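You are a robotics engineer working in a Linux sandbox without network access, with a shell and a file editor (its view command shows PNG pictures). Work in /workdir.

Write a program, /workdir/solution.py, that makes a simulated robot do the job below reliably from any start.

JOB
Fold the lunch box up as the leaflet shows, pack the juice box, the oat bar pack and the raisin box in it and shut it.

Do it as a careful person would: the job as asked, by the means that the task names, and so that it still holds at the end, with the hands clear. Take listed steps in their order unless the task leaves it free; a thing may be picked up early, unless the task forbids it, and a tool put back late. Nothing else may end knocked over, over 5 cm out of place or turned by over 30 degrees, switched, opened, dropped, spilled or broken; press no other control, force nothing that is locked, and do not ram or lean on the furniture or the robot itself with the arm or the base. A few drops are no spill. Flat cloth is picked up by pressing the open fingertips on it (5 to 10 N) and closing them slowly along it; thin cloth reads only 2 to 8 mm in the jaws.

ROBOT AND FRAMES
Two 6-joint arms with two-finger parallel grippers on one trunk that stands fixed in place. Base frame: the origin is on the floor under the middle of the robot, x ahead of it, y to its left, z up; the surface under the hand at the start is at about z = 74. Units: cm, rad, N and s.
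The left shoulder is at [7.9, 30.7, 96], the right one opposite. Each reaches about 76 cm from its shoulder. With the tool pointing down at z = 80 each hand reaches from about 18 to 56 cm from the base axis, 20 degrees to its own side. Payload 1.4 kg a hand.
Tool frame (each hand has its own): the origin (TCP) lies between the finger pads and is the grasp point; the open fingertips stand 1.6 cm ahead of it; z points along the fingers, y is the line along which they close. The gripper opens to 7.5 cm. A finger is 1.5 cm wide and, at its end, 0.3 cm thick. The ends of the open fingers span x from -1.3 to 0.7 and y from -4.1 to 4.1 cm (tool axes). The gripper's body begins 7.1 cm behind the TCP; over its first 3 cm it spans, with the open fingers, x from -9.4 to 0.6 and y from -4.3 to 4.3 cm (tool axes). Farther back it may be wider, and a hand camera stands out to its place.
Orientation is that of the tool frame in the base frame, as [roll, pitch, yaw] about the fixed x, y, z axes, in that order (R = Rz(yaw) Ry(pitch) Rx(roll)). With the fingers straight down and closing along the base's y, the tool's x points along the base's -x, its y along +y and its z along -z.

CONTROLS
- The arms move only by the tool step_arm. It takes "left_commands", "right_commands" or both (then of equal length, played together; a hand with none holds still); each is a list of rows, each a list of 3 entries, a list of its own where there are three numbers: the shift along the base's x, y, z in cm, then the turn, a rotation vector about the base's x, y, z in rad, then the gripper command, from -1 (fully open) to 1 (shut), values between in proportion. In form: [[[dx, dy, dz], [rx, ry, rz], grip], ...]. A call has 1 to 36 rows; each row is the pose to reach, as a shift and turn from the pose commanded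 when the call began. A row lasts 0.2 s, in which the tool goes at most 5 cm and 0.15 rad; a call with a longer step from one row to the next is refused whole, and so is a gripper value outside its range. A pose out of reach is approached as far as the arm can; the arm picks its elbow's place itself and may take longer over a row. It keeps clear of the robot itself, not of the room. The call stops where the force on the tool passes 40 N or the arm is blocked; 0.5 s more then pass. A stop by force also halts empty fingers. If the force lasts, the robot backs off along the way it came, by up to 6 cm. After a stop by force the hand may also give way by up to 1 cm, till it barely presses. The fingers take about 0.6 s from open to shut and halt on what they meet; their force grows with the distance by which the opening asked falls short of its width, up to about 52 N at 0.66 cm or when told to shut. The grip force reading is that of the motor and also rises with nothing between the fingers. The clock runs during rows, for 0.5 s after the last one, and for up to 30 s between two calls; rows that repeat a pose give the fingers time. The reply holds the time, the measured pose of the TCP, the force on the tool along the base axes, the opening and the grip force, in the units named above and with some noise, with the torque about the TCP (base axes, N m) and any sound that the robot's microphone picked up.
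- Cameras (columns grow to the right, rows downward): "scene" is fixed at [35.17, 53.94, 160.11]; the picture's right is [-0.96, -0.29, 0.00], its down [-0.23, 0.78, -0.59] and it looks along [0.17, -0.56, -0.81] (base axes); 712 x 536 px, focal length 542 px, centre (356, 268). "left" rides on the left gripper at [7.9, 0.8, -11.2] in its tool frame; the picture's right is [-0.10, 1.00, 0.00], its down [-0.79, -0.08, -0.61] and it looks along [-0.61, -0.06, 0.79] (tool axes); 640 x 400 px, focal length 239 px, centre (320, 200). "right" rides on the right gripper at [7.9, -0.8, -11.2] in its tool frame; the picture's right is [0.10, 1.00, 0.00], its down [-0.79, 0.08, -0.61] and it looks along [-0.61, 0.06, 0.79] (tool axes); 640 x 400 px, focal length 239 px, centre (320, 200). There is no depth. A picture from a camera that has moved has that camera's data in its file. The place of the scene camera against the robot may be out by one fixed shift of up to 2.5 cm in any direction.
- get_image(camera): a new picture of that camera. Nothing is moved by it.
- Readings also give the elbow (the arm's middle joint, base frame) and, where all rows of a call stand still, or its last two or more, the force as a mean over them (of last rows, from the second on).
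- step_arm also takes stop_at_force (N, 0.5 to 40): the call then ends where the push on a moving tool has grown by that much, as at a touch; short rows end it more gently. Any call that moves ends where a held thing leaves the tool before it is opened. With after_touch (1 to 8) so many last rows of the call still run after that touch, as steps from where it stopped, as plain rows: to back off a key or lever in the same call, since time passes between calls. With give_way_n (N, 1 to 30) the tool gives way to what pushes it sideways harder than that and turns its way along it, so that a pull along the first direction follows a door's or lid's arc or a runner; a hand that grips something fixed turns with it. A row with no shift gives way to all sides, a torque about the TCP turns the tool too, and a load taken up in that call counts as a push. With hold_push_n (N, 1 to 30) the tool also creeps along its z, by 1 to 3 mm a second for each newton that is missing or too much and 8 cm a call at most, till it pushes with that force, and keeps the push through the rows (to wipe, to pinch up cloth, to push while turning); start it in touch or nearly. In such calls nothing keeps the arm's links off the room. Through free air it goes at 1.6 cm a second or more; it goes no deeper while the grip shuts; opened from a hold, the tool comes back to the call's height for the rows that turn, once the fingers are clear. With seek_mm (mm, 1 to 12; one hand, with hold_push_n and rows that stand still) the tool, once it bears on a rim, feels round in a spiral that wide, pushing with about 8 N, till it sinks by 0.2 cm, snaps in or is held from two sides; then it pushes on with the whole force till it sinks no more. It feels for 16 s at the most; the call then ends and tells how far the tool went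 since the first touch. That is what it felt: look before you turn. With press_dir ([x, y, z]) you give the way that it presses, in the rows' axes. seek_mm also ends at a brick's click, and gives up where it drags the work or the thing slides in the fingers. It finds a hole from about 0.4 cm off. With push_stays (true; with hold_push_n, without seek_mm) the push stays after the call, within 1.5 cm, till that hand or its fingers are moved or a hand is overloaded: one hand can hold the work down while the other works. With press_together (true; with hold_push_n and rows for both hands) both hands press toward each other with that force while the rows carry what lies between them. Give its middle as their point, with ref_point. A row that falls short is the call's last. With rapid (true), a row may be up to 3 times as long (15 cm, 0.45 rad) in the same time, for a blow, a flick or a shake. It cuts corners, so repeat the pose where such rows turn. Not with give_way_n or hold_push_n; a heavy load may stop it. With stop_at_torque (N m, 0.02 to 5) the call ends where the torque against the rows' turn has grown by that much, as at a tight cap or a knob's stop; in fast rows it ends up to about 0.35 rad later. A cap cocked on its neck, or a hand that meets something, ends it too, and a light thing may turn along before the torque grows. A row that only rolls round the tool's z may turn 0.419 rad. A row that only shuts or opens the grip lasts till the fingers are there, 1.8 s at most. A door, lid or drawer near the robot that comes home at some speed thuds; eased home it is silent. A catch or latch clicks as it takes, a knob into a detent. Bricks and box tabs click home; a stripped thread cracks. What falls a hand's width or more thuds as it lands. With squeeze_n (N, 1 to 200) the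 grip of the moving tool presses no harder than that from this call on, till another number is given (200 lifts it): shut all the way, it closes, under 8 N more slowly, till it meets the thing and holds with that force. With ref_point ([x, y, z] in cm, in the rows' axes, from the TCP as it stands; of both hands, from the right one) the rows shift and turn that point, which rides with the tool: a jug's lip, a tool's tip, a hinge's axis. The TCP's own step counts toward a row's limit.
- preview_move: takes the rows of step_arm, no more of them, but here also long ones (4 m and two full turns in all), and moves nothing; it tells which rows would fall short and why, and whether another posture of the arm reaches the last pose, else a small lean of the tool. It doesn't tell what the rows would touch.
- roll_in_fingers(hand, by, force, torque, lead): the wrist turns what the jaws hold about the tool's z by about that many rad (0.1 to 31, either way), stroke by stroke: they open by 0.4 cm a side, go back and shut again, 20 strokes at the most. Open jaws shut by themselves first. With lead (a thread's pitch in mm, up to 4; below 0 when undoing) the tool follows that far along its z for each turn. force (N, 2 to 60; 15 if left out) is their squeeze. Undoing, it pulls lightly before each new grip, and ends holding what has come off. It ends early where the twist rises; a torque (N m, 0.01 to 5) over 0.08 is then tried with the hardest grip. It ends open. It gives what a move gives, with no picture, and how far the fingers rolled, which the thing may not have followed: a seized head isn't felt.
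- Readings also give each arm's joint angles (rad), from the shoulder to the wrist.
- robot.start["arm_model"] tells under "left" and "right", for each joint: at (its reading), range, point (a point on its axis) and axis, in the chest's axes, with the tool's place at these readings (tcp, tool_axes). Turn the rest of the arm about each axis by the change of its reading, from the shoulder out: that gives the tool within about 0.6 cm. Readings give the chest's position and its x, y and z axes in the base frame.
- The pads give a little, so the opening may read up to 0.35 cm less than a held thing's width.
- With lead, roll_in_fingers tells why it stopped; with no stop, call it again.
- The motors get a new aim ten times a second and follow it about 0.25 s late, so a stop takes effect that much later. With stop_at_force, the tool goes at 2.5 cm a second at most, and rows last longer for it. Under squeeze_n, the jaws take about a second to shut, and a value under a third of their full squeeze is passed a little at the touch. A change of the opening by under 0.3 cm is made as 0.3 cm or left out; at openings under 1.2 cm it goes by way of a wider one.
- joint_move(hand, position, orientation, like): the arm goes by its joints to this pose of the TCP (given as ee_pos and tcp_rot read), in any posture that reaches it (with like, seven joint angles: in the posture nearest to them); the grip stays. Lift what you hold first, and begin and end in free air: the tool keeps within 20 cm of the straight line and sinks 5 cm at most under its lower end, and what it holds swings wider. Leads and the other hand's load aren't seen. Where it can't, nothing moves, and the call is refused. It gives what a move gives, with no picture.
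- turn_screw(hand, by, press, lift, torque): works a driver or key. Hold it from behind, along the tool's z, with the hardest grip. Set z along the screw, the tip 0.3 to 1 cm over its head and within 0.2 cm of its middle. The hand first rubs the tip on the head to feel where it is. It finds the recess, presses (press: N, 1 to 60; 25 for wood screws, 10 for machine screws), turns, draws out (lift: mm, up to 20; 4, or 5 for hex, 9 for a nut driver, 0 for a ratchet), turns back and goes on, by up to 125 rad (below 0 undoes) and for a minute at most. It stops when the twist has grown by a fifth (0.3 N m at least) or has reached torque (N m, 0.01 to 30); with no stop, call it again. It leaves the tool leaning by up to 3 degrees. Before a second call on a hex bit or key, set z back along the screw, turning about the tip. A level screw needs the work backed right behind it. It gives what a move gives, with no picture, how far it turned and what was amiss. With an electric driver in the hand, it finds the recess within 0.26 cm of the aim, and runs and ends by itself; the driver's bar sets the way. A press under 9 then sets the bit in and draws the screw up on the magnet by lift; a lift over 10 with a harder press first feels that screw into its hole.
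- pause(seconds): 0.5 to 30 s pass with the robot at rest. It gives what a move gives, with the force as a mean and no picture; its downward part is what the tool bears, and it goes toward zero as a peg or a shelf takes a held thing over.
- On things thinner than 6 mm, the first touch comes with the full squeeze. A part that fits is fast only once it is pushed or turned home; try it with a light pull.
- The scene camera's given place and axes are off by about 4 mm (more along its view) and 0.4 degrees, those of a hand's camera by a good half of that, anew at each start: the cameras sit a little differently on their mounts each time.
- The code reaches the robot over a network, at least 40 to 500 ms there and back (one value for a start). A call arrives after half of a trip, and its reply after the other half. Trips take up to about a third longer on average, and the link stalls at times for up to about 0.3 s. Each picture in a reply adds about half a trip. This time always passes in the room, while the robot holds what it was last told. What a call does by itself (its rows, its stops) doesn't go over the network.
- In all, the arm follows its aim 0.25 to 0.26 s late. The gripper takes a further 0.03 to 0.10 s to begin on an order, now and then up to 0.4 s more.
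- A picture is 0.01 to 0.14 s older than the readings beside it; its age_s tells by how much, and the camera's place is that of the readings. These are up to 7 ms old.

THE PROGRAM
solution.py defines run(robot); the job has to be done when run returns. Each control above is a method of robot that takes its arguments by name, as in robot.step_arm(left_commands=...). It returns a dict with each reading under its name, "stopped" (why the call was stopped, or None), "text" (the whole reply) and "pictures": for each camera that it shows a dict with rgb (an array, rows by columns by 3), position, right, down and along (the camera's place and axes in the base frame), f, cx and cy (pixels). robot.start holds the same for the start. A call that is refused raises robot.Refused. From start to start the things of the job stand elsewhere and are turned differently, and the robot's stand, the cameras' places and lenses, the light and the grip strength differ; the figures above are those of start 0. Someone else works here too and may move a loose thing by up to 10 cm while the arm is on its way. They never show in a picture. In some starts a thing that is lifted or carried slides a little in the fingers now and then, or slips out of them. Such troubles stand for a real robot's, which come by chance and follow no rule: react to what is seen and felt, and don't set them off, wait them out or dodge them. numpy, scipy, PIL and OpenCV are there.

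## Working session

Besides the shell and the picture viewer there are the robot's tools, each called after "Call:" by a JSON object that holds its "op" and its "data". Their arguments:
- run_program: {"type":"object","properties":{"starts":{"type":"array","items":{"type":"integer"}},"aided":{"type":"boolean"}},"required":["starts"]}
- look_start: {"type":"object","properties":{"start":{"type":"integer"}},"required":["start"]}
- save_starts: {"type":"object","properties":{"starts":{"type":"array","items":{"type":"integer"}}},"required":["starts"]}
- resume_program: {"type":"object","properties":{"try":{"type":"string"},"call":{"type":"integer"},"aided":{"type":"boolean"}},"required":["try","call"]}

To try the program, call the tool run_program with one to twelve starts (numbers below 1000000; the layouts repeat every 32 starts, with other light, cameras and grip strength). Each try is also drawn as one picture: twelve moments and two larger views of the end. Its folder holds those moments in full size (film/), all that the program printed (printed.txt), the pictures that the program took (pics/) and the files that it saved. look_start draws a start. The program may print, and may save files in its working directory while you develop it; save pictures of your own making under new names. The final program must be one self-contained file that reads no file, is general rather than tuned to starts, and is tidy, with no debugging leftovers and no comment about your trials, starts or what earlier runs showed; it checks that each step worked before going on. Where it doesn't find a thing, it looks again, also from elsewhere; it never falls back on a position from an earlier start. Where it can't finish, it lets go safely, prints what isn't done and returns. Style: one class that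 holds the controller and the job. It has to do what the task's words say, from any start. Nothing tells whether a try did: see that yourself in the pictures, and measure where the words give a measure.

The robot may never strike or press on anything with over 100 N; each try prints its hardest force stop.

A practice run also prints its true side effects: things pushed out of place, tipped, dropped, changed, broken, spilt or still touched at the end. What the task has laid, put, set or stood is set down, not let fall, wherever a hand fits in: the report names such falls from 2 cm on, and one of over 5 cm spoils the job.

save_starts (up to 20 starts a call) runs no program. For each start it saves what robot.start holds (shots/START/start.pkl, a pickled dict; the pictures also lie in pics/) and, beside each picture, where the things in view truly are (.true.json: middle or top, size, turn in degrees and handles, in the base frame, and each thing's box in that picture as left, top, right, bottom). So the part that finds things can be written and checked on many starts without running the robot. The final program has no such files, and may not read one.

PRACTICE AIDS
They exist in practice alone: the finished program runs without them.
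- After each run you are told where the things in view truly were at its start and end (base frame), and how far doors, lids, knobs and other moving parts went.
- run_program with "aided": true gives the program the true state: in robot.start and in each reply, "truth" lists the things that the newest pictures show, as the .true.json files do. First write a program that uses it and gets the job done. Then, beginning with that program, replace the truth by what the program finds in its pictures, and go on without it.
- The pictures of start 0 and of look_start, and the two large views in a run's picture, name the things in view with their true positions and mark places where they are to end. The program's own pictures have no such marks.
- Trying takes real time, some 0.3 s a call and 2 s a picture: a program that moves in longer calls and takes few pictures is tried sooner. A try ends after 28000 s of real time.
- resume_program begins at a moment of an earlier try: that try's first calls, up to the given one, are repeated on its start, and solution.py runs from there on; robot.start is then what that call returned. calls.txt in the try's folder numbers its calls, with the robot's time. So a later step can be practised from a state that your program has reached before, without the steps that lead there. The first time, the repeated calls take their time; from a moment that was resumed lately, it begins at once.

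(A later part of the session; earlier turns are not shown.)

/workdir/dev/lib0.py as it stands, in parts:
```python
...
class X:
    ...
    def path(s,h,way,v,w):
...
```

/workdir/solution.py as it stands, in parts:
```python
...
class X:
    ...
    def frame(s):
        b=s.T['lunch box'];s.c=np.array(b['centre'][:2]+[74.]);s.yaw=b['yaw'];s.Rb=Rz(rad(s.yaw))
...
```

```bash
cd /workdir && cat > dev/t5.py <<'E'
import pickle,sys;sys.path.insert(0,'dev')
from lib0 import *
import cv2
rows=[];S=40
for h in('left','right'):
  ims=[]
  for s in range(32):
    d=pickle.load(open(f'shots/{s}/start.pkl','rb'));c=d['pictures'][h];p=np.array(d[h+'_ee_pos']);R=Rot.from_euler('xyz',d[h+'_tcp_rot']).as_matrix()
    y,z=np.meshgrid(np.arange(-6,6,1/S),np.arange(2.6,-2.4,-1/S))
    P=p+y[...,None]*R[:,1]+z[...,None]*R[:,2]+.5*R[:,0]-c['position'];w=P@c['along']
    ims.append(cv2.remap(c['rgb'],(c['cx']+c['f']*(P@c['right'])/w-.5).astype('f'),(c['cy']+c['f']*(P@c['down'])/w-.5).astype('f'),cv2.INTER_CUBIC))
    if s<4: print(h,(np.array(c['position'])-p)@R,np.array(c['along'])@R,c['f'],c['cx'],c['cy'],d[h+'_gripper_width'])
  col=[np.mean(ims,0).astype(np.uint8),ims[1],ims[2]]
  for im in col:
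    for yy in(-3.75,3.75): cv2.circle(im,(int((yy+6)*S),S),2,(255,0,0),-1)
  rows.append(np.hstack(col))
cv2.imwrite('dev/v.png',np.vstack(rows)[...,::-1])
E
python3 dev/t5.py
```

```text
left [  8.08   0.9  -11.2 ] [-0.61 -0.06  0.79] 239.1 320.0 200.0 7.5
left [  8.11   0.92 -11.2 ] [-0.61 -0.06  0.79] 239.1 320.0 200.0 7.49
left [  7.84   0.64 -11.22] [-0.61 -0.06  0.79] 239.1 320.0 200.0 7.51
left [  7.77   0.71 -11.18] [-0.61 -0.06  0.79] 239.1 320.0 200.0 7.49
right [  7.98  -0.7  -11.37] [-0.61  0.06  0.79] 239.1 320.0 200.0 7.5
right [  8.03  -0.73 -11.36] [-0.61  0.06  0.79] 239.1 320.0 200.0 7.49
right [  7.89  -0.87 -11.33] [-0.61  0.06  0.79] 239.1 320.0 200.0 7.51
right [  7.86  -0.85 -11.35] [-0.61  0.06  0.79] 239.1 320.0 200.0 7.49
```

View /workdir/dev/v.png

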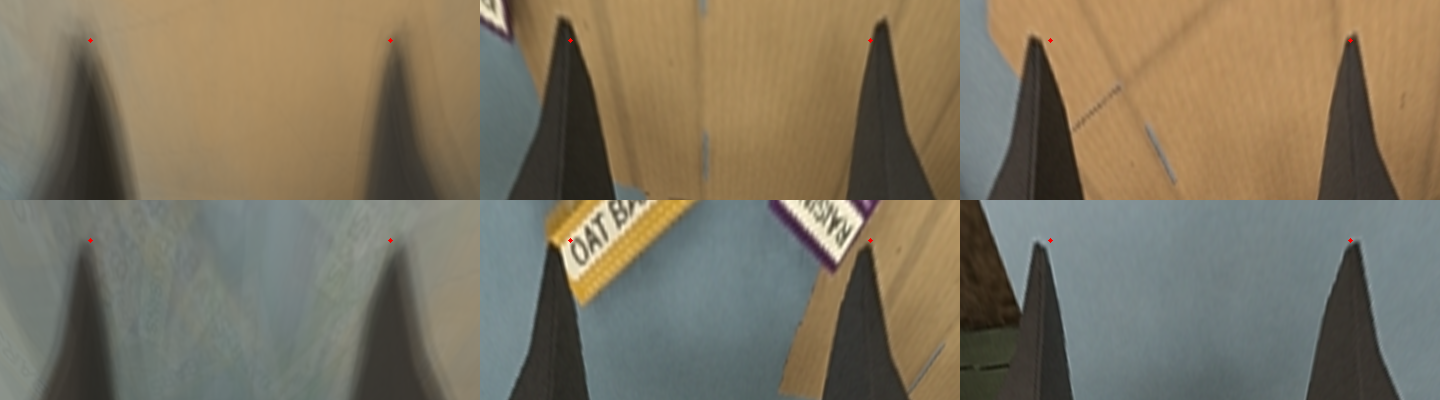

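```bash
cd /workdir && cat dev/e2.py | head -30; cat > dev/t6.py <<'E'
import pickle,sys,json,glob;sys.path.insert(0,'dev')
from lib0 import *
import cv2
poses=pickle.load(open('dev/poses.pkl','rb'))
for s in range(32):
    T={}
    for f in glob.glob(f'shots/{s}/pics/*.true.json'):
        d=json.load(open(f))
        for t in (d if isinstance(d,list) else d.get('things',d)): T[t['name']]=t
    print(s,'%.0f %.0f %.0f'%(poses[s][0],poses[s][1],np.degrees(poses[s][2])),*['| %.0f %.0f %.0f'%(*T[n]['centre'][:2],T[n]['yaw']) if n in T else '| -' for n in('juice box','oat bar pack','raisin box')],[ (n,T[n].get('centre')) for n in T if not n.startswith(('lunch','juice','oat','raisin','goal'))] if s<1 else '')
for h in('left','right'):
  out=[]
  for s in range(32):
    d=pickle.load(open(f'shots/{s}/start.pkl','rb'));c=d['pictures'][h];p=np.array(d[h+'_ee_pos']);R=Rot.from_euler('xyz',d[h+'_tcp_rot']).as_matrix()
    A=np.array([c['right'],c['down'],c['along']]).T;g=c['rgb'].astype(float).mean(2);o=[]
    for y in(-3.9,3.9):
        q=(p+R@[.5,y,1.6]-c['position'])@A;u,v=np.rint(q[:2]/q[2]*c['f']+[c['cx']-.5,c['cy']-.5]).astype(int)
        w=g[v-14:v+22,u-14:u+15];dark=w<(np.percentile(w,5)+np.median(w))/2
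        top=np.argmax(dark.sum(1)>=2);col=np.nonzero(dark[top:top+4])[1].mean()
        ray=R.T@A@[(u-14+col-c['cx']+.5)/c['f'],(v-14+top-c['cy']+.5)/c['f'],1];e=(c['position']-p)@R;o+=list((e+ray*(1.6-e[2])/ray[2])[:2])
    out.append(o)
  out=np.array(out);print(h,np.median(out,0),np.percentile(out,84,0)-np.percentile(out,16,0))
E
python3 dev/t6.py
```

```text
def run(robot):
    x=X(robot);x.frame()
    Rr=tool(10,35,25);Rl=x.tl(-90)
    H=(-5,4)
    x.go(left=[(tip(x.B(17,0,8),Rl),Rl,1)],right=[(tip(x.B(*H,8),Rr),Rr,1)]);x.st('left');x.st('right')
    x.go(left=[(tip(x.B(17,0,1.5),Rl),)],right=[(tip(x.B(*H,1.5),Rr),)]);x.st('left');x.st('right')
    x.go(left=[(tip(x.B(17,0,-.5),Rl),)],right=[(tip(x.B(*H,-3),Rr),)],v=1);x.st('left');x.st('right');x.ang('left')
    x.go(left=[(tip(x.B(13.5,0,-.3),Rl),)],v=.5);x.st('left');x.ang('left')
    def arc(a,r=4.9): return (tip(x.B(8.6+r*np.cos(rad(a)),0,r*np.sin(rad(a))-.3),Rl),)
    x.go(left=[arc(a) for a in (5,10,15,20)],v=.5);x.st('left');x.ang('left')
    x.go(left=[arc(a) for a in (25,30,35,40,45)],v=.5);x.st('left');x.ang('left');x.ang()
    x.go(left=[(tip(x.B(8.6,0,3.5),Rl),)],v=.5);x.st('left');x.ang('left')
    x.go(left=[(tip(x.B(16,0,3.5),Rl),)],v=1);x.st('left');x.ang('left');x.ang()
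0 44 -3 31 | 42 -22 26 | 42 -34 26 | 68 -14 148 []
1 48 16 -6 | 67 -8 -100 | 43 -18 118 | 42 -5 -116 
2 49 13 26 | 55 -25 -115 | 32 -23 -58 | 47 -16 -97 
3 42 22 -172 | 31 -11 -65 | 48 -24 -148 | 28 -22 -29 
4 40 25 -41 | 30 -22 86 | 44 -7 52 | 57 -12 -91 
5 47 8 130 | 58 -17 -130 | 32 -26 92 | 44 -25 139 
6 38 10 -1 | 52 -23 -148 | 36 -11 86 | 66 -5 175 
7 49 16 2 | 62 -10 -19 | 43 -20 -120 | - 
8 51 15 3 | 61 -16 0 | 44 -22 39 | 44 -10 157 
9 46 17 59 | 48 -15 29 | 63 -16 98 | 43 -25 133 
10 50 19 -22 | 65 -2 171 | 46 -16 83 | 61 -20 105 
11 40 26 46 | 50 -27 75 | 41 -3 12 | 52 -2 -116 
12 47 32 39 | 62 -17 -50 | 44 -0 -158 | 57 0 11 
13 34 17 -15 | 58 -10 -105 | 40 -28 -2 | 39 -11 107 
14 41 27 -4 | 49 -14 -31 | 48 -26 180 | 41 -4 116 
15 43 18 -17 | 41 -11 134 | 62 -8 40 | 61 5 -93 
16 47 12 17 | 55 -16 158 | 64 -28 174 | 40 -21 -11 
17 50 3 108 | 42 -19 1 | 53 -31 130 | 36 -28 -145 
18 48 25 -17 | 62 -16 -124 | 73 -10 82 | 53 -3 69 
19 34 15 175 | 41 -34 -166 | 27 -24 -127 | 24 -36 88 
20 48 8 19 | 57 -22 78 | 44 -28 135 | 41 -14 -18 
21 49 9 -7 | 40 -22 -109 | 53 -17 -13 | 60 -27 -135 
22 39 14 13 | 52 -18 -35 | 36 -24 -127 | 23 -17 37 
23 50 23 179 | 50 -23 -17 | 39 -10 -62 | 28 -13 26 
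24 43 17 -11 | 52 -8 177 | 49 -21 -67 | 32 -16 -75 
25 38 31 5 | 52 -7 -155 | 42 -22 -118 | 63 -10 84 
26 49 14 -23 | 57 -18 -65 | 46 -16 -130 | 37 -21 60 
27 40 15 -16 | 41 -11 148 | 47 -24 -74 | 26 -12 48 
28 42 1 22 | 38 -18 116 | 26 -17 -35 | 53 -24 116 
29 51 19 144 | 64 -16 -61 | 64 -7 166 | 45 -16 -20 
30 34 10 7 | 57 -16 112 | 36 -17 -93 | 48 -20 1 
31 33 7 -21 | 51 -16 134 | 39 -22 44 | 28 -22 -77 
left [ 0.56 -3.95  0.55  3.98] [0.59 0.56 0.62 0.36]
right [ 0.56 -4.04  0.45  3.92] [1.11 0.55 1.07 0.53]
```

```bash
mkdir -p /workdir/src && cd /workdir && cat > src/a_geom.py <<'E'
"""Fold the lunch box, pack the three snacks in it and shut it.

Lengths are in cm. The box frame has its origin in the middle of the box's floor,
u across the blank, v towards the lid and w up. The hands' readings are off by
several degrees, so one Kalman filter estimates the arms' errors, the box's place
and its crease angles from pictures, and all moves are given in true coordinates.
"""
from collections import namedtuple

import cv2
import numpy as np
from scipy.spatial.transform import Rotation

TABLE = 74.0
UP = np.array([0.0, 0.0, 1.0])
HANDS = ("left", "right")

# ---------------------------------------------------------------- arms

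SIGN = {"left": 1, "right": -1}
JOINT_LOW = np.array([-2.583, -1.536, 0.035, -1.536, 0.035, -2.059])
JOINT_HIGH = np.array([3.019, 2.059, 3.054, 1.536, 3.107, 2.059])
STIFFNESS = np.array([8000, 8000, 8000, 1000, 1000, 1000])  # N cm / rad
FRICTION_LAG = np.radians([0.2, 0.3, 0.2, 0.18, 0.2, 0.2])
UPPER_ARM, FOREARM, FOREARM_BEND = 26.4, np.hypot(24.5, 6.0), np.arctan2(6.0, 24.5)
FLANGE = np.array([[0.0, 0, 1], [0, 1, 0], [-1, 0, 0]])
TIP = np.array([-0.1, 0.0, 1.6])  # the end of the fingers in the tool frame
OPEN = 7.5

# Where the end of the fingers is to be, the tool's axes, the opening and the downward push.
Aim = namedtuple("Aim", "tip axes opening press", defaults=(0.0, 0.0))


def turn(axis, angle):
    c, s = np.cos(angle), np.sin(angle)
    i, j = (axis + 1) % 3, (axis + 2) % 3
    matrix = np.eye(3)
    matrix[i, i], matrix[i, j], matrix[j, i], matrix[j, j] = c, -s, s, c
    return matrix


def matrix_of(rotvec):
    return Rotation.from_rotvec(rotvec).as_matrix()


def rotvec_of(matrix):
    return Rotation.from_matrix(matrix).as_rotvec()


def heading(degrees):
    return np.array([np.cos(np.radians(degrees)), np.sin(np.radians(degrees)), 0.0])


def bearing(vector):
    return np.degrees(np.arctan2(vector[1], vector[0]))


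def wrap(degrees, period=360):
    return (degrees + period / 2) % period - period / 2


def shoulder(hand):
    return np.array([6.0, 30.0 * SIGN[hand], 96.0])


def leaning(towards, lean):
    return matrix_of(np.cross(heading(towards), UP) * np.radians(lean))


def tool_axes(facing, towards=0.0, lean=0.0):
    """The hand's camera looks along the bearing `facing`; the fingers point down, leaning `towards`."""
    return leaning(towards, lean) @ turn(2, np.radians(facing)) @ np.diag([-1.0, 1, -1])


def forward(hand, q):
    s = SIGN[hand]
    axes = turn(2, -s * q[0])
    place = shoulder(hand) + 2 * axes[:, 0]
    for angle, link in ((q[1], (0, 0, UPPER_ARM)), (q[2] - np.pi / 2, (24.5, 0, 6)), (q[3], (7.4, 0, 0))):
        axes = axes @ turn(1, angle)
        place = place + axes @ link
    axes = axes @ turn(2, s * (q[4] - np.pi / 2)) @ turn(0, -s * q[5])
    return place + axes @ (16.63, 0, -4.4), axes @ FLANGE


def inverse(hand, place, axes):
    """The joint angles for a pose of the TCP, and how many cm of reach are to spare."""
    s = SIGN[hand]
    wrist = place - axes @ (4.4, 0, 16.63) - shoulder(hand)
    swing = np.arctan2(wrist[1], wrist[0])
    local = turn(2, -swing) @ axes @ FLANGE.T
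    pitch, yaw = np.arctan2(-local[2, 0], local[0, 0]), np.arcsin(np.clip(local[1, 0], -1, 1))
    rest = (turn(1, pitch) @ turn(2, yaw)).T @ local
    out, up = np.hypot(*wrist[:2]) - 2 - 7.4 * np.cos(pitch), wrist[2] + 7.4 * np.sin(pitch)
    spare = UPPER_ARM + FOREARM - np.hypot(out, up)
    span = UPPER_ARM + FOREARM - max(spare, 0.05)
    lift = np.arccos(np.clip((UPPER_ARM**2 + span**2 - FOREARM**2) / (2 * UPPER_ARM * span), -1, 1))
    elbow = np.arccos(np.clip((UPPER_ARM**2 + FOREARM**2 - span**2) / (2 * UPPER_ARM * FOREARM), -1, 1))
    q1, q2 = np.pi / 2 - np.arctan2(up, out) - lift, np.pi - elbow + FOREARM_BEND
    roll = np.arctan2(rest[2, 1], rest[1, 1])
    return np.array([-s * swing, q1, q2, pitch - q1 - q2 + np.pi / 2, np.pi / 2 + s * yaw, -s * roll]), spare


def jacobian(function, x, step=1e-4):
    at = function(x)
    return np.array([(function(x + d) - at) / step for d in np.eye(len(x)) * step]).T


# ---------------------------------------------------------------- the blank

Panel = namedtuple("Panel", "parent hinge outward outline")
PANELS = []


def add_panel(parent, hinge, outward, outline, su=1, sv=1):
    flip = np.array([su, sv], float)
    PANELS.append(Panel(parent, hinge * flip, outward * flip, outline * flip))
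    return len(PANELS) - 1


def symmetric(*half):
    return list(half) + [(-u, v) for u, v in half[::-1]]


FLOOR = add_panel(None, (0, 0), (0, 1), symmetric((8.6, -6.7), (8.6, 6.7)))
SIDE = {s: add_panel(FLOOR, (8.6, 0), (1, 0), [(8.6, -6.47), (14.8, -6.47), (14.8, 6.47), (8.6, 6.47)], s) for s in (-1, 1)}
EAR = {
    (s, t): add_panel(SIDE[s], (0, 6.47), (0, 1), [(8.8, 6.47), (14.68, 6.47), (14.68, 10.45), (13.7, 12.4), (8.8, 12.4)], s, t)
    for s in (-1, 1)
    for t in (-1, 1)
}
FRONT = add_panel(FLOOR, (0, -6.7), (0, -1), symmetric((8.6, -12.92), (8.6, -6.7)))
RIM = add_panel(FRONT, (0, -12.92), (0, -1), symmetric((8.4, -13.39), (8.4, -12.92)))
INNER = add_panel(RIM, (0, -13.39), (0, -1), symmetric((8.14, -19.52), (8.38, -13.39)))
BACK = add_panel(FLOOR, (0, 6.7), (0, 1), symmetric((8.6, 6.7), (8.6, 12.91)))
LID = add_panel(BACK, (0, 12.91), (0, 1), symmetric((8.25, 12.91), (8.25, 25.61)))
WING_OUTLINE = [(8.25, 13.3), (9.4, 13.6), (11.01, 15), (12.48, 17), (13.77, 19.7), (13.77, 23.2), (8.25, 25.3)]
WING = {s: add_panel(LID, (8.25, 0), (1, 0), WING_OUTLINE, s) for s in (-1, 1)}
FLAP = add_panel(LID, (0, 25.61), (0, 1), symmetric((7.88, 25.61), (6.65, 31.2)))


def panel_frames(angles):
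    """For each panel the turn and shift that carry it from the flat blank to its folded place."""
    turns, shifts = np.tile(np.eye(3), (len(PANELS), 1, 1)), np.tile([0, 0, 0.08], (len(PANELS), 1))
    for i, (parent, hinge, (a, b), _) in enumerate(PANELS[1:], 1):
        cross, angle, hinge = np.array([[0, 0, -a], [0, 0, -b], [a, b, 0]]), np.radians(angles[i]), np.append(hinge, 0)
        fold = np.eye(3) + np.sin(angle) * cross + (1 - np.cos(angle)) * cross @ cross
        turns[i], shifts[i] = turns[parent] @ fold, shifts[parent] + turns[parent] @ (hinge - fold @ hinge)
    return turns, shifts


def sample_outlines(spacing=0.6):
    """Points on the panels' edges (panel, is a crease, u, v, direction), and each panel's bounding lines."""
    samples, bounds = [], []
    for i, panel in enumerate(PANELS):
        lines = []
        for a, b in zip(panel.outline, np.roll(panel.outline, -1, 0)):
            length = np.linalg.norm(b - a)
            along = (b - a) / length
            inward = np.array([-along[1], along[0]])
            inward *= np.sign(inward @ (panel.outline.mean(0) - a))
            lines.append([*inward, -inward @ a])
            creases = [k for k, p in enumerate(PANELS) if k and i in (k, p.parent) and np.abs((np.array([a, b]) - p.hinge) @ p.outward).max() < 0.01]
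            count = max(1, int(length / spacing))
            if creases in ([], [i]):
                samples += [[i, len(creases), *(a + (b - a) * (k + 0.5) / count), *along] for k in range(count)]
        bounds.append(np.array(lines))
    samples += [[FLOOR, 0, s * u, -6.25, 1, 0] for s in (-1, 1) for u in np.arange(3.2, 6.4, 0.4)]  # the tabs' slots
    return np.array(samples), bounds


SAMPLES, PANEL_BOUNDS = sample_outlines()
SAMPLE_PANEL = SAMPLES[:, 0].astype(int)


def folded_samples(angles):
    turns, shifts = panel_frames(angles)
    plane = turns[SAMPLE_PANEL][:, :, :2]
    return np.einsum("nij,nj->ni", plane, SAMPLES[:, 2:4]) + shifts[SAMPLE_PANEL], np.einsum("nij,nj->ni", plane, SAMPLES[:, 4:6])


def in_sight(angles, points, eye):
    """Which samples show as an edge from `eye`: not on a flat crease and not behind another panel."""
    shown = (SAMPLES[:, 1] == 0) | (np.abs(angles[SAMPLE_PANEL]) > 30)
    distance = np.linalg.norm(points - eye, axis=1)
    for i, (axes, shift, bounds) in enumerate(zip(*panel_frames(angles), PANEL_BOUNDS)):
        e, p = (eye - shift) @ axes, (points - shift) @ axes
        part = e[2] / (e[2] - p[:, 2] + 1e-9)
        hit = e[:2] + part[:, None] * (p[:, :2] - e[:2])
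        inside = (hit @ bounds[:, :2].T + bounds[:, 2]).min(1) > -0.03
        shown &= ~(inside & (part > 0) & ((1 - part) * distance > 0.35) & (SAMPLE_PANEL != i))
    return shown


E
cat > src/b_vis.py <<'E'
# ---------------------------------------------------------------- pictures

# A picture with its camera's place, axes (right, down, along), focal length and centre.
View = namedtuple("View", "rgb eye axes focal centre")


def project(view, points):
    local = (points - view.eye) @ view.axes
    return local[..., :2] / np.maximum(local[..., 2:], 1.0) * view.focal + view.centre


def read_at(image, pixels):
    pixels = pixels.astype(np.float32)
    return cv2.remap(image, pixels[..., 0], pixels[..., 1], cv2.INTER_LINEAR)


def blur(image, sigma):
    return cv2.GaussianBlur(image.astype(np.float32), (0, 0), sigma)


def grow(mask, size):
    return cv2.dilate(mask.astype(np.uint8), np.ones((size, size))) > 0


class_free_edges = None


def edge_maps(rgb):
    """Edge direction (as a doubled angle), edge strength, how far to trust it, and where the grippers are not."""
    log = np.log(blur(rgb, 0.7) + 10)
    light, warmth = log.mean(2), log[..., 0] - log[..., 2]
    tensor = 0
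    for channel in (light, 0.6 * warmth):
        gx, gy = cv2.Scharr(channel, -1, 1, 0) / 32, cv2.Scharr(channel, -1, 0, 1) / 32
        tensor = tensor + np.dstack([gx * gx - gy * gy, 2 * gx * gy])
    tensor = blur(tensor, 1.0)
    energy = np.linalg.norm(tensor, axis=2) + 1e-12
    gripper = (light < np.log(85)) & (np.abs(blur(warmth, 1.5) - 0.12) < 0.17)
    clear = ~grow(~grow(~gripper, 5), 9)
    trust = energy / (energy + 0.025**2) * clear * grow(blur(warmth, 1.0) > 0.33, 7)
    return tensor / energy[..., None], np.sqrt(energy), trust.astype(np.float32), clear.astype(np.float32)


Fit = namedtuple("Fit", "change information matched expected")


def fit_box(view, angles, cov):
    """Fit the folded outline to a picture taken from `view` (box frame).

    The unknowns, with the prior `cov`, are the camera's turn and shift and the change of each crease.
    Returns them with their information matrix, and each panel's matched and expected edge points.
    """
    direction, strength, trust, clear = edge_maps(view.rgb)
    rng, prior = np.random.default_rng(0), np.linalg.inv(cov)

    def edges(x):
        moved = view._replace(eye=view.eye + x[3:6], axes=matrix_of(x[:3]) @ view.axes)
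        points, along = folded_samples(angles + x[6:])
        pixels = project(moved, points)
        return pixels, project(moved, points + 0.3 * along) - pixels, points

    def linearise(x):
        pixels, along, points = edges(x)
        length = np.linalg.norm(along, axis=1)
        keep = in_sight(angles + x[6:], points, view.eye + x[3:6]) & (length > 0.25)
        keep &= ((pixels > 2) & (pixels < np.array(trust.shape[::-1]) - 3)).all(1)
        normal = (along[keep] / length[keep, None])[:, ::-1] * [1, -1]
        slope = jacobian(lambda y: (edges(y)[0][keep] * normal).sum(1), x, 1e-3)
        doubled = np.c_[normal[:, 0] ** 2 - normal[:, 1] ** 2, 2 * normal[:, 0] * normal[:, 1]]
        return pixels[keep], normal, doubled[:, None], slope, keep

    x, spread = np.zeros(len(cov)), cov
    for sigma in (7, 5, 4, 3, 2):  # coarse: sample the unknowns on ever sharper edge maps
        pixels, normal, doubled, slope, keep = linearise(x)
        if len(pixels) < 20:
            return None
        across = pixels[:, None] + np.arange(-60, 61)[:, None] * normal[:, None]
        profile = (read_at(blur(direction * trust[..., None], sigma) * sigma / 2, across) * doubled).sum(2)
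        mean = np.zeros(len(x))
        for _ in range(3):
            tries = mean + rng.standard_normal((1500, len(x))) @ np.linalg.cholesky(spread).T
            score = profile[np.arange(len(pixels)), np.clip(np.rint(tries @ slope.T).astype(int) + 60, 0, 120)].sum(1)
            best = tries[np.argsort(((x + tries) @ prior * (x + tries)).sum(1) - score)[:100]]
            mean, spread = best[:30].mean(0), 0.8 * np.cov(best.T) + 0.25 * spread
        x = x + mean
    offsets = np.arange(-8, 8.1, 0.5)
    for reach in (5, 4, 3, 2.5, 2, 2):  # fine: robust least squares on the nearest edges
        pixels, normal, doubled, slope, keep = linearise(x)
        if len(pixels) < 20:
            return None
        across = pixels[:, None] + offsets[:, None] * normal[:, None]
        edge, aligned = read_at(strength, across), np.clip((read_at(direction, across) * doubled).sum(2), 0, 1)
        peak = (edge >= np.roll(edge, 1, 1)) & (edge > np.roll(edge, -1, 1)) & (np.abs(offsets) < 8)
        score = read_at(trust, across) * aligned**3 * peak * np.exp(-0.5 * (offsets / reach) ** 2)
        rows, k = np.arange(len(pixels)), score.argmax(1)
        before, at, after = edge[rows, k - 1], edge[rows, k], edge[rows, k + 1]
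        miss = offsets[k] + 0.25 * np.clip((before - after) / np.minimum(before - 2 * at + after, -1e-9), -1, 1)
        step = np.zeros(len(x))
        for _ in range(4):
            weight = score[rows, k] / (1 + (2.5 * (miss - slope @ step) / reach) ** 2) / 2.5**2
            information = slope.T @ (slope * weight[:, None])
            step = np.linalg.solve(information + prior, slope.T @ (weight * miss) - prior @ x)
        x = x + step
    matched = (score[rows, k] > 0.3) & (np.abs(miss - slope @ step) < 1.6)
    expected = read_at(clear, pixels[None])[0] > 0.5
    fit_box.debug = (edges(x)[0][keep], matched, expected)
    return Fit(x, information, *(np.bincount(SAMPLE_PANEL[keep], m, len(PANELS)) for m in (matched, expected)))


E
sed -i '/^class_free_edges/,+2d' src/b_vis.py
cat > src/c_core.py <<'E'
# ---------------------------------------------------------------- the filter's state

SPREADS = []


def add_state(*spreads):
    SPREADS.extend(spreads)
    return np.arange(len(SPREADS) - len(spreads), len(SPREADS))


BOX = add_state(2.0, 2.0, 4.0)  # x, y and the turn in degrees
CREASES = add_state(*[0.3] * len(PANELS))  # degrees
OFFSETS = {h: add_state(*np.radians([0.5, 0.7, 0.7, 3.5, 1.5, 2.5])) for h in HANDS}  # true joints less their readings
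SHIFT = {h: add_state(0.4, 0.3, 0.6) for h in HANDS}
LOCAL = {h: add_state(0.007, 0.007, 0.007, 0.15, 0.15, 0.15) for h in HANDS}  # what holds only near one posture
MOUNT = {h: add_state(0.004, 0.004, 0.004, 0.2, 0.2, 0.2) for h in HANDS}  # a camera's turn and shift
MOUNT["scene"] = add_state(0.006, 0.006, 0.006, 1.2, 1.2, 1.2)
SPREADS = np.array(SPREADS)


class Failed(Exception):
    """A step could not be done."""


class LunchBoxJob:
    def __init__(self, robot):
        self.robot = robot
        self.reading = robot.start
        self.state, self.cov = np.zeros(len(SPREADS)), np.diag(SPREADS**2)
        self.aim, self.sent, self.joints, self.lag, self.camera_in_tool, self.pictured_at = {}, {}, {}, {}, {}, {}
        for hand in HANDS:
            self.take_over(hand, OPEN)
            place, axes = self.sent[hand]
            view = self.view_of(robot.start["pictures"][hand])
            self.camera_in_tool[hand] = (view.eye - place) @ axes, axes.T @ view.axes
            self.pictured_at[hand] = self.joints[hand]

    # ------------------------------------------------------------ moving

    def true_pose(self, hand, joints, state):
        place, axes = forward(hand, joints + state[OFFSETS[hand]])
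        return place + self.hand_shift(hand, state), matrix_of(state[LOCAL[hand][:3]]) @ axes

    @staticmethod
    def hand_shift(hand, state):
        """A wrist offset barely moves the TCP with the arm straight ahead, hence the term in x."""
        return state[SHIFT[hand]] + state[LOCAL[hand][3:]] + (27 * state[OFFSETS[hand][3]], 0, -0.45)

    def joints_for(self, hand, tip, axes):
        place = tip - axes @ TIP - self.hand_shift(hand, self.state)
        joints, spare = inverse(hand, place, matrix_of(-self.state[LOCAL[hand][:3]]) @ axes)
        return joints - self.state[OFFSETS[hand]], spare

    def can_reach(self, hand, tip, axes):
        joints, spare = self.joints_for(hand, tip, axes)
        return spare > 1.0 and (joints > JOINT_LOW + 0.04).all() and (joints < JOINT_HIGH - 0.04).all()

    def read_pose(self, hand):
        return np.array(self.reading[hand + "_ee_pos"]), Rotation.from_euler("xyz", self.reading[hand + "_tcp_rot"]).as_matrix()

    def where(self, hand):
        """Where the end of the fingers truly is, and the tool's axes."""
        place, axes = self.true_pose(hand, inverse(hand, *self.read_pose(hand))[0], self.state)
        return place + axes @ TIP, axes

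    def take_over(self, hand, opening):
        """Go on from where the hand has come to rest."""
        self.sent[hand] = self.read_pose(hand)
        self.joints[hand], self.lag[hand] = inverse(hand, *self.sent[hand])[0], np.zeros(6)
        self.aim[hand] = Aim(*self.where(hand), opening)

    def between(self, hand, start, end, count):
        """Aims on the straight line to `end`; the tool turns as the joints would turn it."""
        a, b = (inverse(hand, aim.tip - aim.axes @ TIP, aim.axes)[0] for aim in (start, end))
        aims = []
        for part in np.arange(1, count) / count:
            mixed = Aim(*(p + (q - p) * part for p, q in zip(start, end)))
            aims.append(mixed._replace(axes=forward(hand, a + (b - a) * part)[1]))
        return aims + [end]

    def rows_needed(self, hand, start, end, speed):
        axes = [start.axes] + [aim.axes for aim in self.between(hand, start, end, 4)]
        swing = 4 * max(np.linalg.norm(rotvec_of(b @ a.T)) for a, b in zip(axes, axes[1:]))
        needs = np.linalg.norm(end.tip - start.tip) / speed, swing / 0.12, abs(end.opening - start.opening) / 2.5, abs(end.press - start.press) / 5
        return max(1, int(np.ceil(max(needs))))

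    def command_for(self, hand, aim):
        """The pose to send: past the aim by the joints' friction, and by their give under the wanted push."""
        joints = self.joints_for(hand, aim.tip, aim.axes)[0]
        self.lag[hand] = np.clip(self.lag[hand] + joints - self.joints[hand], -FRICTION_LAG, FRICTION_LAG)
        self.joints[hand] = joints
        if aim.press:
            height = jacobian(lambda q: np.array([(lambda p, a: p + a @ TIP)(*forward(hand, q))[2]]), joints)[0]
            joints = joints - aim.press * height / STIFFNESS
        return forward(hand, np.clip(joints + self.lag[hand], JOINT_LOW, JOINT_HIGH))

    def move(self, paths, speed=3.5, rest=0, **options):
        """Take each hand through its list of aims, the hands in step, at `speed` cm a row."""
        aims = {hand: [self.aim[hand]] for hand in paths}
        for k in range(max(map(len, paths.values()))):
            ends = {hand: path[min(k, len(path) - 1)] for hand, path in paths.items()}
            count = max(self.rows_needed(hand, aims[hand][-1], end, speed) for hand, end in ends.items())
            for hand, end in ends.items():
                aims[hand] += self.between(hand, aims[hand][-1], end, count)
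        rows = [dict(zip(aims, row)) for row in zip(*aims.values())][1:]
        rows += rows[-1:] * rest
        commands, last = [], {hand: self.sent[hand] for hand in paths}
        for row in rows:
            poses = {hand: self.command_for(hand, aim) for hand, aim in row.items()}
            steps = {h: (poses[h][0] - last[h][0], rotvec_of(poses[h][1] @ last[h][1].T)) for h in paths}
            count = int(max(max(np.linalg.norm(shift) / 4.9, np.linalg.norm(spin) / 0.148) for shift, spin in steps.values())) + 1
            for part in np.arange(1, count + 1) / count:
                commands.append({h: (last[h][0] + part * shift, matrix_of(part * spin) @ last[h][1], row[h]) for h, (shift, spin) in steps.items()})
            last = poses
        for k in range(0, len(commands), 36):
            if not self.send(commands[k : k + 36], options):
                return False
        return True

    def send(self, commands, options):
        calls = {}
        for hand in commands[0]:
            origin, origin_axes = self.sent[hand]
            calls[hand + "_commands"] = [
                [(place - origin).tolist(), rotvec_of(axes @ origin_axes.T).tolist(), float(1 - 2 * aim.opening / OPEN)]
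                for place, axes, aim in (command[hand] for command in commands)
            ]
        self.reading = self.robot.step_arm(**calls, **options)
        for hand, (place, axes, aim) in commands[-1].items():
            self.sent[hand], self.aim[hand] = (place, axes), aim
            if self.reading["stopped"]:
                self.take_over(hand, self.aim[hand].opening)
        return not self.reading["stopped"]

    def route(self, hand, end, height):
        """The aims that take a hand up to `height` above the table, across and down to `end`."""
        start = self.aim[hand]._replace(press=0.0)
        over = [aim._replace(tip=np.append(aim.tip[:2], max(aim.tip[2], TABLE + height)), press=0.0) for aim in (start, end)]
        return [start, *over, end]

    # ------------------------------------------------------------ the box's frame

    @property
    def angles(self):
        return self.state[CREASES]

    def at(self, u, v, w=0.0):
        x, y, yaw = self.state[BOX]
        return turn(2, np.radians(yaw)) @ (u, v, w) + (x, y, TABLE)

    def in_box_frame(self, point):
        return (point - self.at(0, 0)) @ turn(2, np.radians(self.state[BOX[2]]))

    def pose(self, hand, spot, facing, towards=0.0, lean=0.0, opening=0.0, press=0.0):
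        """An aim given in the box's frame."""
        yaw = self.state[BOX[2]]
        return self.within_reach(hand, Aim(self.at(*spot), tool_axes(facing + yaw, towards + yaw, lean), opening, press))

    def within_reach(self, hand, aim):
        """The aim, with the fingers leaning outward as far as the arm needs to get there."""
        outward = bearing(aim.tip - shoulder(hand))
        for lean in range(0, 70, 2):
            if self.can_reach(hand, aim.tip, leaning(outward, lean) @ aim.axes):
                return aim._replace(axes=leaning(outward, lean) @ aim.axes)
        raise Failed(f"the {hand} hand cannot reach {aim.tip.round(1)}")

    # ------------------------------------------------------------ looking

    @staticmethod
    def view_of(picture):
        axes = np.array([picture["right"], picture["down"], picture["along"]], float).T
        u, _, vt = np.linalg.svd(axes)
        return View(picture["rgb"], np.array(picture["position"], float), u @ vt, picture["f"], np.array([picture["cx"], picture["cy"]]) - 0.5)

    def picture(self, camera):
        """A new picture, with its camera where the readings put it."""
        view = self.view_of(self.robot.get_image(camera=camera)["pictures"][camera])
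        if camera in HANDS:
            joints = self.joints_behind(camera, view)
            kept = np.exp(-np.linalg.norm(joints - self.pictured_at[camera]) / 0.7)
            self.pictured_at[camera], local = joints, LOCAL[camera]
            self.state[local] *= kept
            self.cov[local] *= kept
            self.cov[:, local] *= kept
            self.cov[local, local] += (1 - kept**2) * SPREADS[local] ** 2
        return view

    def joints_behind(self, hand, view):
        eye, axes = self.camera_in_tool[hand]
        tool = view.axes @ axes.T
        return inverse(hand, view.eye - tool @ eye, tool)[0]

    def corrected(self, camera, view, state):
        """The view with its camera where it truly is."""
        mount = state[MOUNT[camera]]
        if camera == "scene":
            return view._replace(eye=view.eye + mount[3:], axes=matrix_of(mount[:3]) @ view.axes)
        eye, axes = self.camera_in_tool[camera]
        place, tool = self.true_pose(camera, self.joints_behind(camera, view), state)
        return view._replace(eye=place + tool @ (eye + mount[3:]), axes=tool @ matrix_of(mount[:3]) @ axes)

    def seen_from_box(self, camera, view, state):
        view, box = self.corrected(camera, view, state), turn(2, np.radians(state[BOX[2]]))
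        return view._replace(eye=(view.eye - (*state[BOX[:2]], TABLE)) @ box, axes=box.T @ view.axes)

    def absorb(self, slope, change, information):
        """Update the filter from the fitted `change` of quantities that depend on the state by `slope`."""
        cov = slope @ self.cov @ slope.T
        gain = self.cov @ slope.T @ np.linalg.inv(cov)
        self.state += gain @ change
        self.cov -= gain @ (cov - np.linalg.inv(np.linalg.inv(cov) + information)) @ gain.T
        self.cov = (self.cov + self.cov.T) / 2

    def expect(self, index, value, spread):
        """Forget what is known of some entries of the state in favour of a guess."""
        self.state[index] = value
        self.cov[index], self.cov[:, index] = 0, 0
        self.cov[index, index] = np.square(spread)

    def loosen(self, shift, spin):
        """The box may have slid by about `shift` cm and `spin` degrees."""
        self.cov[BOX, BOX] += np.square([shift, shift, spin])

    def measure(self, camera, view):
        """Fit the box to a picture and, if it fits, update the filter."""
        seen = self.seen_from_box(camera, view, self.state)

        def unknowns(state):
            other = self.seen_from_box(camera, view, state)
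            return np.r_[rotvec_of(other.axes @ seen.axes.T), other.eye, state[CREASES]]

        slope = jacobian(unknowns, self.state)
        fit = fit_box(seen, self.angles, slope @ self.cov @ slope.T)
        if fit is None or fit.matched.sum() < max(30, 0.45 * fit.expected.sum()):
            return None
        self.absorb(slope, fit.change, fit.information)
        return fit

    def look(self, camera):
        return self.measure(camera, self.picture(camera))

    def find_fingertips(self, hand, views):
        """Calibrate a hand camera's mount on the tips of the open fingers, dark in all of `views`."""
        brightest = np.max([view.rgb.mean(2) for view in views], 0)
        eye, axes = self.camera_in_tool[hand]

        def tips(state):
            mount = state[MOUNT[hand]]
            view = views[0]._replace(eye=eye + mount[3:], axes=matrix_of(mount[:3]) @ axes)
            return project(view, np.array([[0.53, -3.97, 1.6], [0.53, 3.97, 1.6]])).ravel()

        found = []
        for column, row in np.rint(tips(self.state)).astype(int).reshape(2, 2):
            window = brightest[row - 16 : row + 24, column - 16 : column + 17]
            dark = window < (np.percentile(window, 5) + np.median(window)) / 2
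            top = np.argmax(dark.sum(1) >= 2)
            found += [column - 16 + np.nonzero(dark[top : top + 4])[1].mean(), row - 16 + top]
        miss, slope = found - tips(self.state), jacobian(tips, self.state)
        if np.abs(miss).max() < 15:
            cov = slope @ self.cov @ slope.T
            self.absorb(slope, cov @ np.linalg.solve(cov + 0.5 * np.eye(4), miss), 2 * np.eye(4))

E
cat > src/z_dev.py <<'E'

import pickle, os, time
np.set_printoptions(precision=2, suppress=True, linewidth=220)
TRUE_NAMES = {SIDE[-1]:'left side',SIDE[1]:'right side',EAR[-1,-1]:'left front ear',EAR[-1,1]:'left back ear',EAR[1,-1]:'right front ear',EAR[1,1]:'right back ear',FRONT:'front wall',RIM:'wall top',INNER:'inner wall',BACK:'back wall',LID:'lid',WING[-1]:'left lid wing',WING[1]:'right lid wing',FLAP:'lid flap'}
SHORT = {SIDE[-1]:'S-',SIDE[1]:'S+',EAR[-1,-1]:'Ef-',EAR[-1,1]:'Eb-',EAR[1,-1]:'Ef+',EAR[1,1]:'Eb+',FRONT:'F',RIM:'R',INNER:'I',BACK:'B',LID:'L',WING[-1]:'W-',WING[1]:'W+',FLAP:'Fl'}
class Spy:
    def __init__(s, robot):
        s.robot=robot; s.start=robot.start; s.Refused=robot.Refused; s.n=0; s.T={}; s.fresh={}; s.note(robot.start); s.t=0
    def note(s, r):
        if r.get('truth'):
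            s.fresh={t['name'].replace('lunch box ',''):t for t in r['truth']}; s.T.update(s.fresh)
        s.t=r.get('time',getattr(s,'t',0))
        extra={k:v for k,v in r.items() if not(k.startswith(('left_','right_','chest','left joints','right joints')) or k in('text','time','pictures','truth','arm_model')) and v}
        if extra: print('   !', s.n, str(extra)[:300])
        return r
    def __getattr__(s, name):
        def call(**kw):
            s.n+=1; return s.note(getattr(s.robot,name)(**kw))
        return call
class Dev(LunchBoxJob):
    use_truth=False; quiet=False
    def __init__(s, robot, resume=None):
        spy=Spy(robot); s.log=[]
        if resume:
            d=pickle.load(open(resume,'rb')); spy.n=d.pop('n'); spy.T=d.pop('T'); s.__dict__.update(d); s.robot=spy
        else: super().__init__(spy)
    def mark(s, name):
        d={k:v for k,v in s.__dict__.items() if k not in('robot','log')}; d['n']=s.robot.n; d['T']=s.robot.T
        pickle.dump(d,open(f'ck_{name}.pkl','wb')); print('==',name,'call',s.robot.n,'t',s.robot.t)
    def true_angles(s): return {i:s.robot.fresh[n]['now'] for i,n in TRUE_NAMES.items() if n in s.robot.fresh}
    def measure(s, camera, view):
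        ta=s.true_angles(); rec=dict(n=s.robot.n,camera=camera,view=view,state=s.state.copy(),cov=s.cov.copy(),truth=dict(s.robot.fresh),cit=s.camera_in_tool); s.log.append(rec)
        if s.use_truth:
            for i,a in ta.items(): s.expect(CREASES[i],a,.7)
        fit_box.debug=None; before=s.state[BOX].copy()
        f=super().measure(camera, view); rec['after']=s.state.copy(); rec['dbg']=fit_box.debug
        b=s.robot.fresh.get('lunch box')
        if not s.quiet or not f:
            dbg=fit_box.debug
            print(' look',s.robot.n,camera[0],'%d/%d'%(dbg[1].sum(),dbg[2].sum()) if dbg else '', 'box' if f else 'BAD',s.state[BOX].round(1),b and '(%s %s %s t%s)'%(*b['centre'][:2],b['yaw'],b['tilt']),
              ' '.join('%s%.0f'%(SHORT[i]+'=',s.angles[i])+('(%.0f)'%ta[i] if i in ta and abs(ta[i]-s.angles[i])>1.5 else '') for i in SHORT if abs(s.angles[i]-rec['state'][CREASES[i]])>1.5 or abs(ta.get(i,s.angles[i])-s.angles[i])>3))
        return f
    def peek(s, tag='', camera='scene'):
        s.robot.get_image(camera=camera); b=s.robot.fresh.get('lunch box')
        print(' peek',s.robot.n,tag,b and '(%s %s %s t%s)'%(*b['centre'][:2],b['yaw'],b['tilt']),' '.join('%s=%.0f'%(SHORT[i],a) for i,a in s.true_angles().items() if abs(a)>1.5))
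    def st(s, h, tag=''):
        tip,ax=s.where(h); print('  ',tag,h[0],'aim',s.in_box_frame(s.aim[h].tip),'err',tip-s.aim[h].tip,'lean %.0f'%np.degrees(np.arccos(-ax[2,2])),'F',s.reading[h+'_wrist_force'],'w',s.reading[h+'_gripper_width'])
    def save(s):
        for r in s.log: r['view']=r['view']._replace(rgb=cv2.imencode('.png',r['view'].rgb)[1]) if r['view'].rgb.ndim==3 else r['view']
        pickle.dump([dict(r,view=tuple(r['view'])) for r in s.log],open('log.pkl','wb'))
class _Pk(pickle.Pickler): pass
E
cat > mk <<'E'
#!/bin/bash
# mk name: solution.py = src parts + dev hooks + dev/name.py ; mk final: without hooks
cd /workdir
if [ "$1" = final ]; then cat src/[a-y]_*.py > solution.py; else cat src/[a-x]_*.py src/z_dev.py dev/$1.py > solution.py; fi
python3 -m py_compile solution.py
E
python3 - <<'E'
s=open('/workdir/src/z_dev.py').read()
s=s.replace("class _Pk(pickle.Pickler): pass\n","")
s=s.replace("d['n']=s.robot.n; d['T']=s.robot.T","d['n']=s.robot.n; d['T']=s.robot.T; d['aim']={h:tuple(a) for h,a in s.aim.items()}")
s=s.replace("s.__dict__.update(d); s.robot=spy","s.__dict__.update(d); s.robot=spy; s.aim={h:Aim(*a) for h,a in s.aim.items()}")
open('/workdir/src/z_dev.py','w').write(s)
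E
cat > src/d_job.py <<'E'
    # ------------------------------------------------------------ getting ready

    def calibrate(self):
        """Look at the flat blank from several postures of each arm."""
        middle = self.at(0, 4)
        for hand in HANDS:
            self.move({hand: [self.parked(hand)]})
        for hand in HANDS:
            views = []
            for shift, height, facing in ((0, 17, 0), (4, 11, 65), (-4, 12, -65), (-8, 8, 0)):
                spot = middle + (0, -4 * SIGN[hand] * 0 + shift, height)
                spot = spot + heading(bearing(shoulder(hand) - spot)) * max(0, np.linalg.norm((spot - shoulder(hand))[:2]) - 50)
                outward = bearing(spot - shoulder(hand))
                self.move({hand: [self.within_reach(hand, Aim(spot, tool_axes(outward + facing, outward, 12), OPEN))]}, rest=3)
                views.append(self.picture(hand))
                self.measure(hand, views[-1])
            self.find_fingertips(hand, views)
            self.move({hand: [self.parked(hand)]})

    @staticmethod
    def parked(hand):
        return Aim(np.array([26.0, 36.0 * SIGN[hand], TABLE + 20]), tool_axes(0), OPEN)

E
cat > dev/f1.py <<'E'
def run(robot):
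    j=Dev(robot); j.use_truth=True
    try:
        b=j.robot.T['lunch box']; j.state[BOX]=[*b['centre'][:2],b['yaw']]; j.expect(BOX,j.state[BOX],[.3,.3,.5])
        j.calibrate()
        for h in HANDS: print(h,np.degrees(j.state[OFFSETS[h]]),j.state[SHIFT[h]],j.state[MOUNT[h][3:]],np.sqrt(np.diag(j.cov))[MOUNT[h][3:]])
        j.mark('cal')
        # one hand, open fingers: does the blank turn?
        h='left'
        a=j.pose(h,(0,3,.15),-30,opening=OPEN)
        j.move({h:j.route(h,a._replace(tip=a.tip+2*UP),10)},rest=2); j.st(h); j.look(h)
        a=j.pose(h,(0,3,.15),-30,opening=OPEN)
        j.move({h:[a,a._replace(press=12)]},speed=1); j.st(h)
        j.move({h:[j.pose(h,(0,3,.15),-50,opening=OPEN,press=12)]},speed=1); j.st(h); j.peek('rolled -20')
        j.move({h:j.route(h,j.parked(h),10)})
    finally: j.save()
E
./mk f1
```

```text
(no output)
```

Call:
{"op": "run_program", "data": {"starts": [22], "aided": true}}

```text
start 22: the program ran to its end; ended at 61 s after 26 calls; force stops 0; side effects: none; picture: runs/013_start22/film.png
truly, at the start (base frame, cm): lunch box middle [38.9, 14.1, 74.1], turned 13.0 degrees; juice box middle [52.2, -18.5, 75.5], turned -35.0 degrees; lunch box inside top [38.9, 14.2, 74.2], turned 13.0 degrees; oat bar pack middle [36.4, -24.3, 74.9], turned -127.0 degrees; raisin box middle [22.9, -16.9, 75.0], turned 37.0 degrees; lunch box left side middle [27.5, 11.4, 74.1], turned to -0.0 degrees (shut 90.0, open 0.0); lunch box left front ear middle [29.6, 2.3, 74.1], turned to -0.0 degrees (shut 90.0, open 0.0); lunch box left back ear middle [25.4, 20.6, 74.1], turned to 0.0 degrees (shut 90.0, open 0.0); lunch box front wall middle [41.1, 4.5, 74.1], turned to -0.0 degrees (shut 90.0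, open 0.0); lunch box back wall middle [36.7, 23.6, 74.1], turned to -0.0 degrees (shut 90.0, open 0.0); lunch box wall top middle [41.9, 1.2, 74.1], turned to -0.0 degrees (shut 90.0, open 0.0); lunch box inner wall middle [42.6, -2.0, 74.1], turned to -0.0 degrees (shut 90.0, open 0.0); lunch box right side middle [50.3, 16.7, 74.1], turned to -0.0 degrees (shut 90.0, open 0.0); lunch box left lid wing middle [24.2, 30.8, 74.1], turned to 0.0 degrees (shut 90.0, open 0.0); lunch box lid middle [34.6, 32.8, 74.1], turned to 0.0 degrees (shut 90.0, open 0.0); lunch box right front ear middle [52.4, 7.5, 74.1], turned to -0.0 degrees (shut 90.0, open 0.0)
truly, at the end (base frame, cm): lunch box middle [38.9, 14.1, 74.1], turned 12.0 degrees; juice box middle [52.2, -18.5, 75.5], turned -35.0 degrees; lunch box inside top [38.9, 14.2, 74.2], turned 12.0 degrees; oat bar pack middle [36.4, -24.3, 74.9], turned -127.0 degrees; raisin box middle [22.9, -16.9, 75.0], turned 37.0 degrees; lunch box left lid wing middle [24.3, 31.0, 74.1], turned to -0.0 degrees (shut 90.0, open 0.0); lunch box lid flap middle [32.8, 41.7, 74.1], turned to 0.0 degrees (shut 90.0, open 0.0); lunch box lid middle [34.7, 32.9, 74.1], turned to -0.0 degrees (shut 90.0, open 0.0); lunch box left back ear middle [25.5, 20.8, 74.1], turned to 0.1 degrees (shut 90.0, open 0.0); lunch box back wall middle [36.8, 23.7, 74.1], turned to 0.0 degrees (shut 90.0, open 0.0); lunch box right lid wing middle [45.0, 35.5, 74.1], turned to 0.0 degrees (shut 90.0, open 0.0); lunch box left side middle [27.4, 11.6, 74.1], turned to 0.0 degrees (shut 90.0, open 0.0); lunch box right back ear middle [48.3, 25.8, 74.1], turned to 0.1 degrees (shut 90.0, open 0.0); lunch box right side middle [50.3, 16.6, 74.1],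 turned to 0.1 degrees (shut 90.0, open 0.0); lunch box left front ear middle [29.5, 2.4, 74.1], turned to -0.0 degrees (shut 90.0, open 0.0); lunch box front wall middle [41.0, 4.5, 74.1], turned to 0.1 degrees (shut 90.0, open 0.0)
truly, parts that move: lunch box left side turns from 90 (shut) to 0 (open) degrees: -0 at the start, -0 to -0 on the way, 0 at the end; lunch box left front ear turns from 90 (shut) to 0 (open) degrees: -0 at the start, -0 to -0 on the way, -0 at the end; lunch box left back ear turns from 90 (shut) to 0 (open) degrees: 0 at the start, 0 to 0.1 on the way, 0.1 at the end; lunch box front wall turns from 90 (shut) to 0 (open) degrees: -0 at the start, -0 to 0.1 on the way, 0.1 at the end; lunch box back wall turns from 90 (shut) to 0 (open) degrees: -0 at the start, -0 to 0.1 on the way, 0 at the end; lunch box wall top turns from 90 (shut) to 0 (open) degrees: -0 at the start, -0 to -0 on the way, -0 at the end; lunch box inner wall turns from 90 (shut) to 0 (open) degrees: -0 at the start, -0 to -0 on the way, -0 at the end; lunch box right side turns from 90 (shut) to 0 (open) degrees: -0 at the start, -0 to 0.1 on the way, 0.1 at the end
 look 4 l 200/212 box [39.  14.1 13. ] (38.9 14.1 13.0 t0) 
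 look 6 l 168/185 box [39.  14.1 13. ] (38.9 14.1 13.0 t0) 
 look 8 l 146/176 box [39.  14.1 13.1] (38.9 14.1 13.0 t0) 
 look 10 l 157/186 box [39.  14.1 13.1] (38.9 14.1 13.0 t0) 
 look 13 r 179/204 box [39.  14.1 13.1] (38.9 14.1 13.0 t0) 
 look 15 r 155/175 box [39.  14.1 13.1] (38.9 14.1 13.0 t0) 
 look 17 r 190/218 box [39.  14.1 13.1] (38.9 14.1 13.0 t0) 
 look 19 r 184/219 box [39.  14.1 13.1] (38.9 14.1 13.0 t0) 
left [ 0.13  0.09  0.13  2.55  0.95 -0.77] [-0.17 -0.01  0.19] [ 0.23 -0.15 -0.02] [0.07 0.06 0.09]
right [ 0.04 -0.23 -0.1  -3.74  1.2   0.7 ] [-0.03  0.02  0.28] [0.18 0.09 0.08] [0.07 0.06 0.09]
== cal call 20 t 49.0
    l aim [0.   3.   2.15] err [ 0.01 -0.23  0.04] lean 0 F [-0.2, 0.6, -0.2] w 7.51
 look 22 l 124/167 box [39.  14.1 13.1] (38.9 14.1 13.0 t0) 
    l aim [-0.    3.    0.15] err [-0.17 -0.18 -0.33] lean 0 F [-0.9, 0.2, 11.0] w 7.49
    l aim [-0.    3.    0.15] err [-0.79  0.33 -0.27] lean 2 F [-2.8, 1.0, 10.2] w 7.49
 peek 25 rolled -20 (38.9 14.1 12.0 t0)
```

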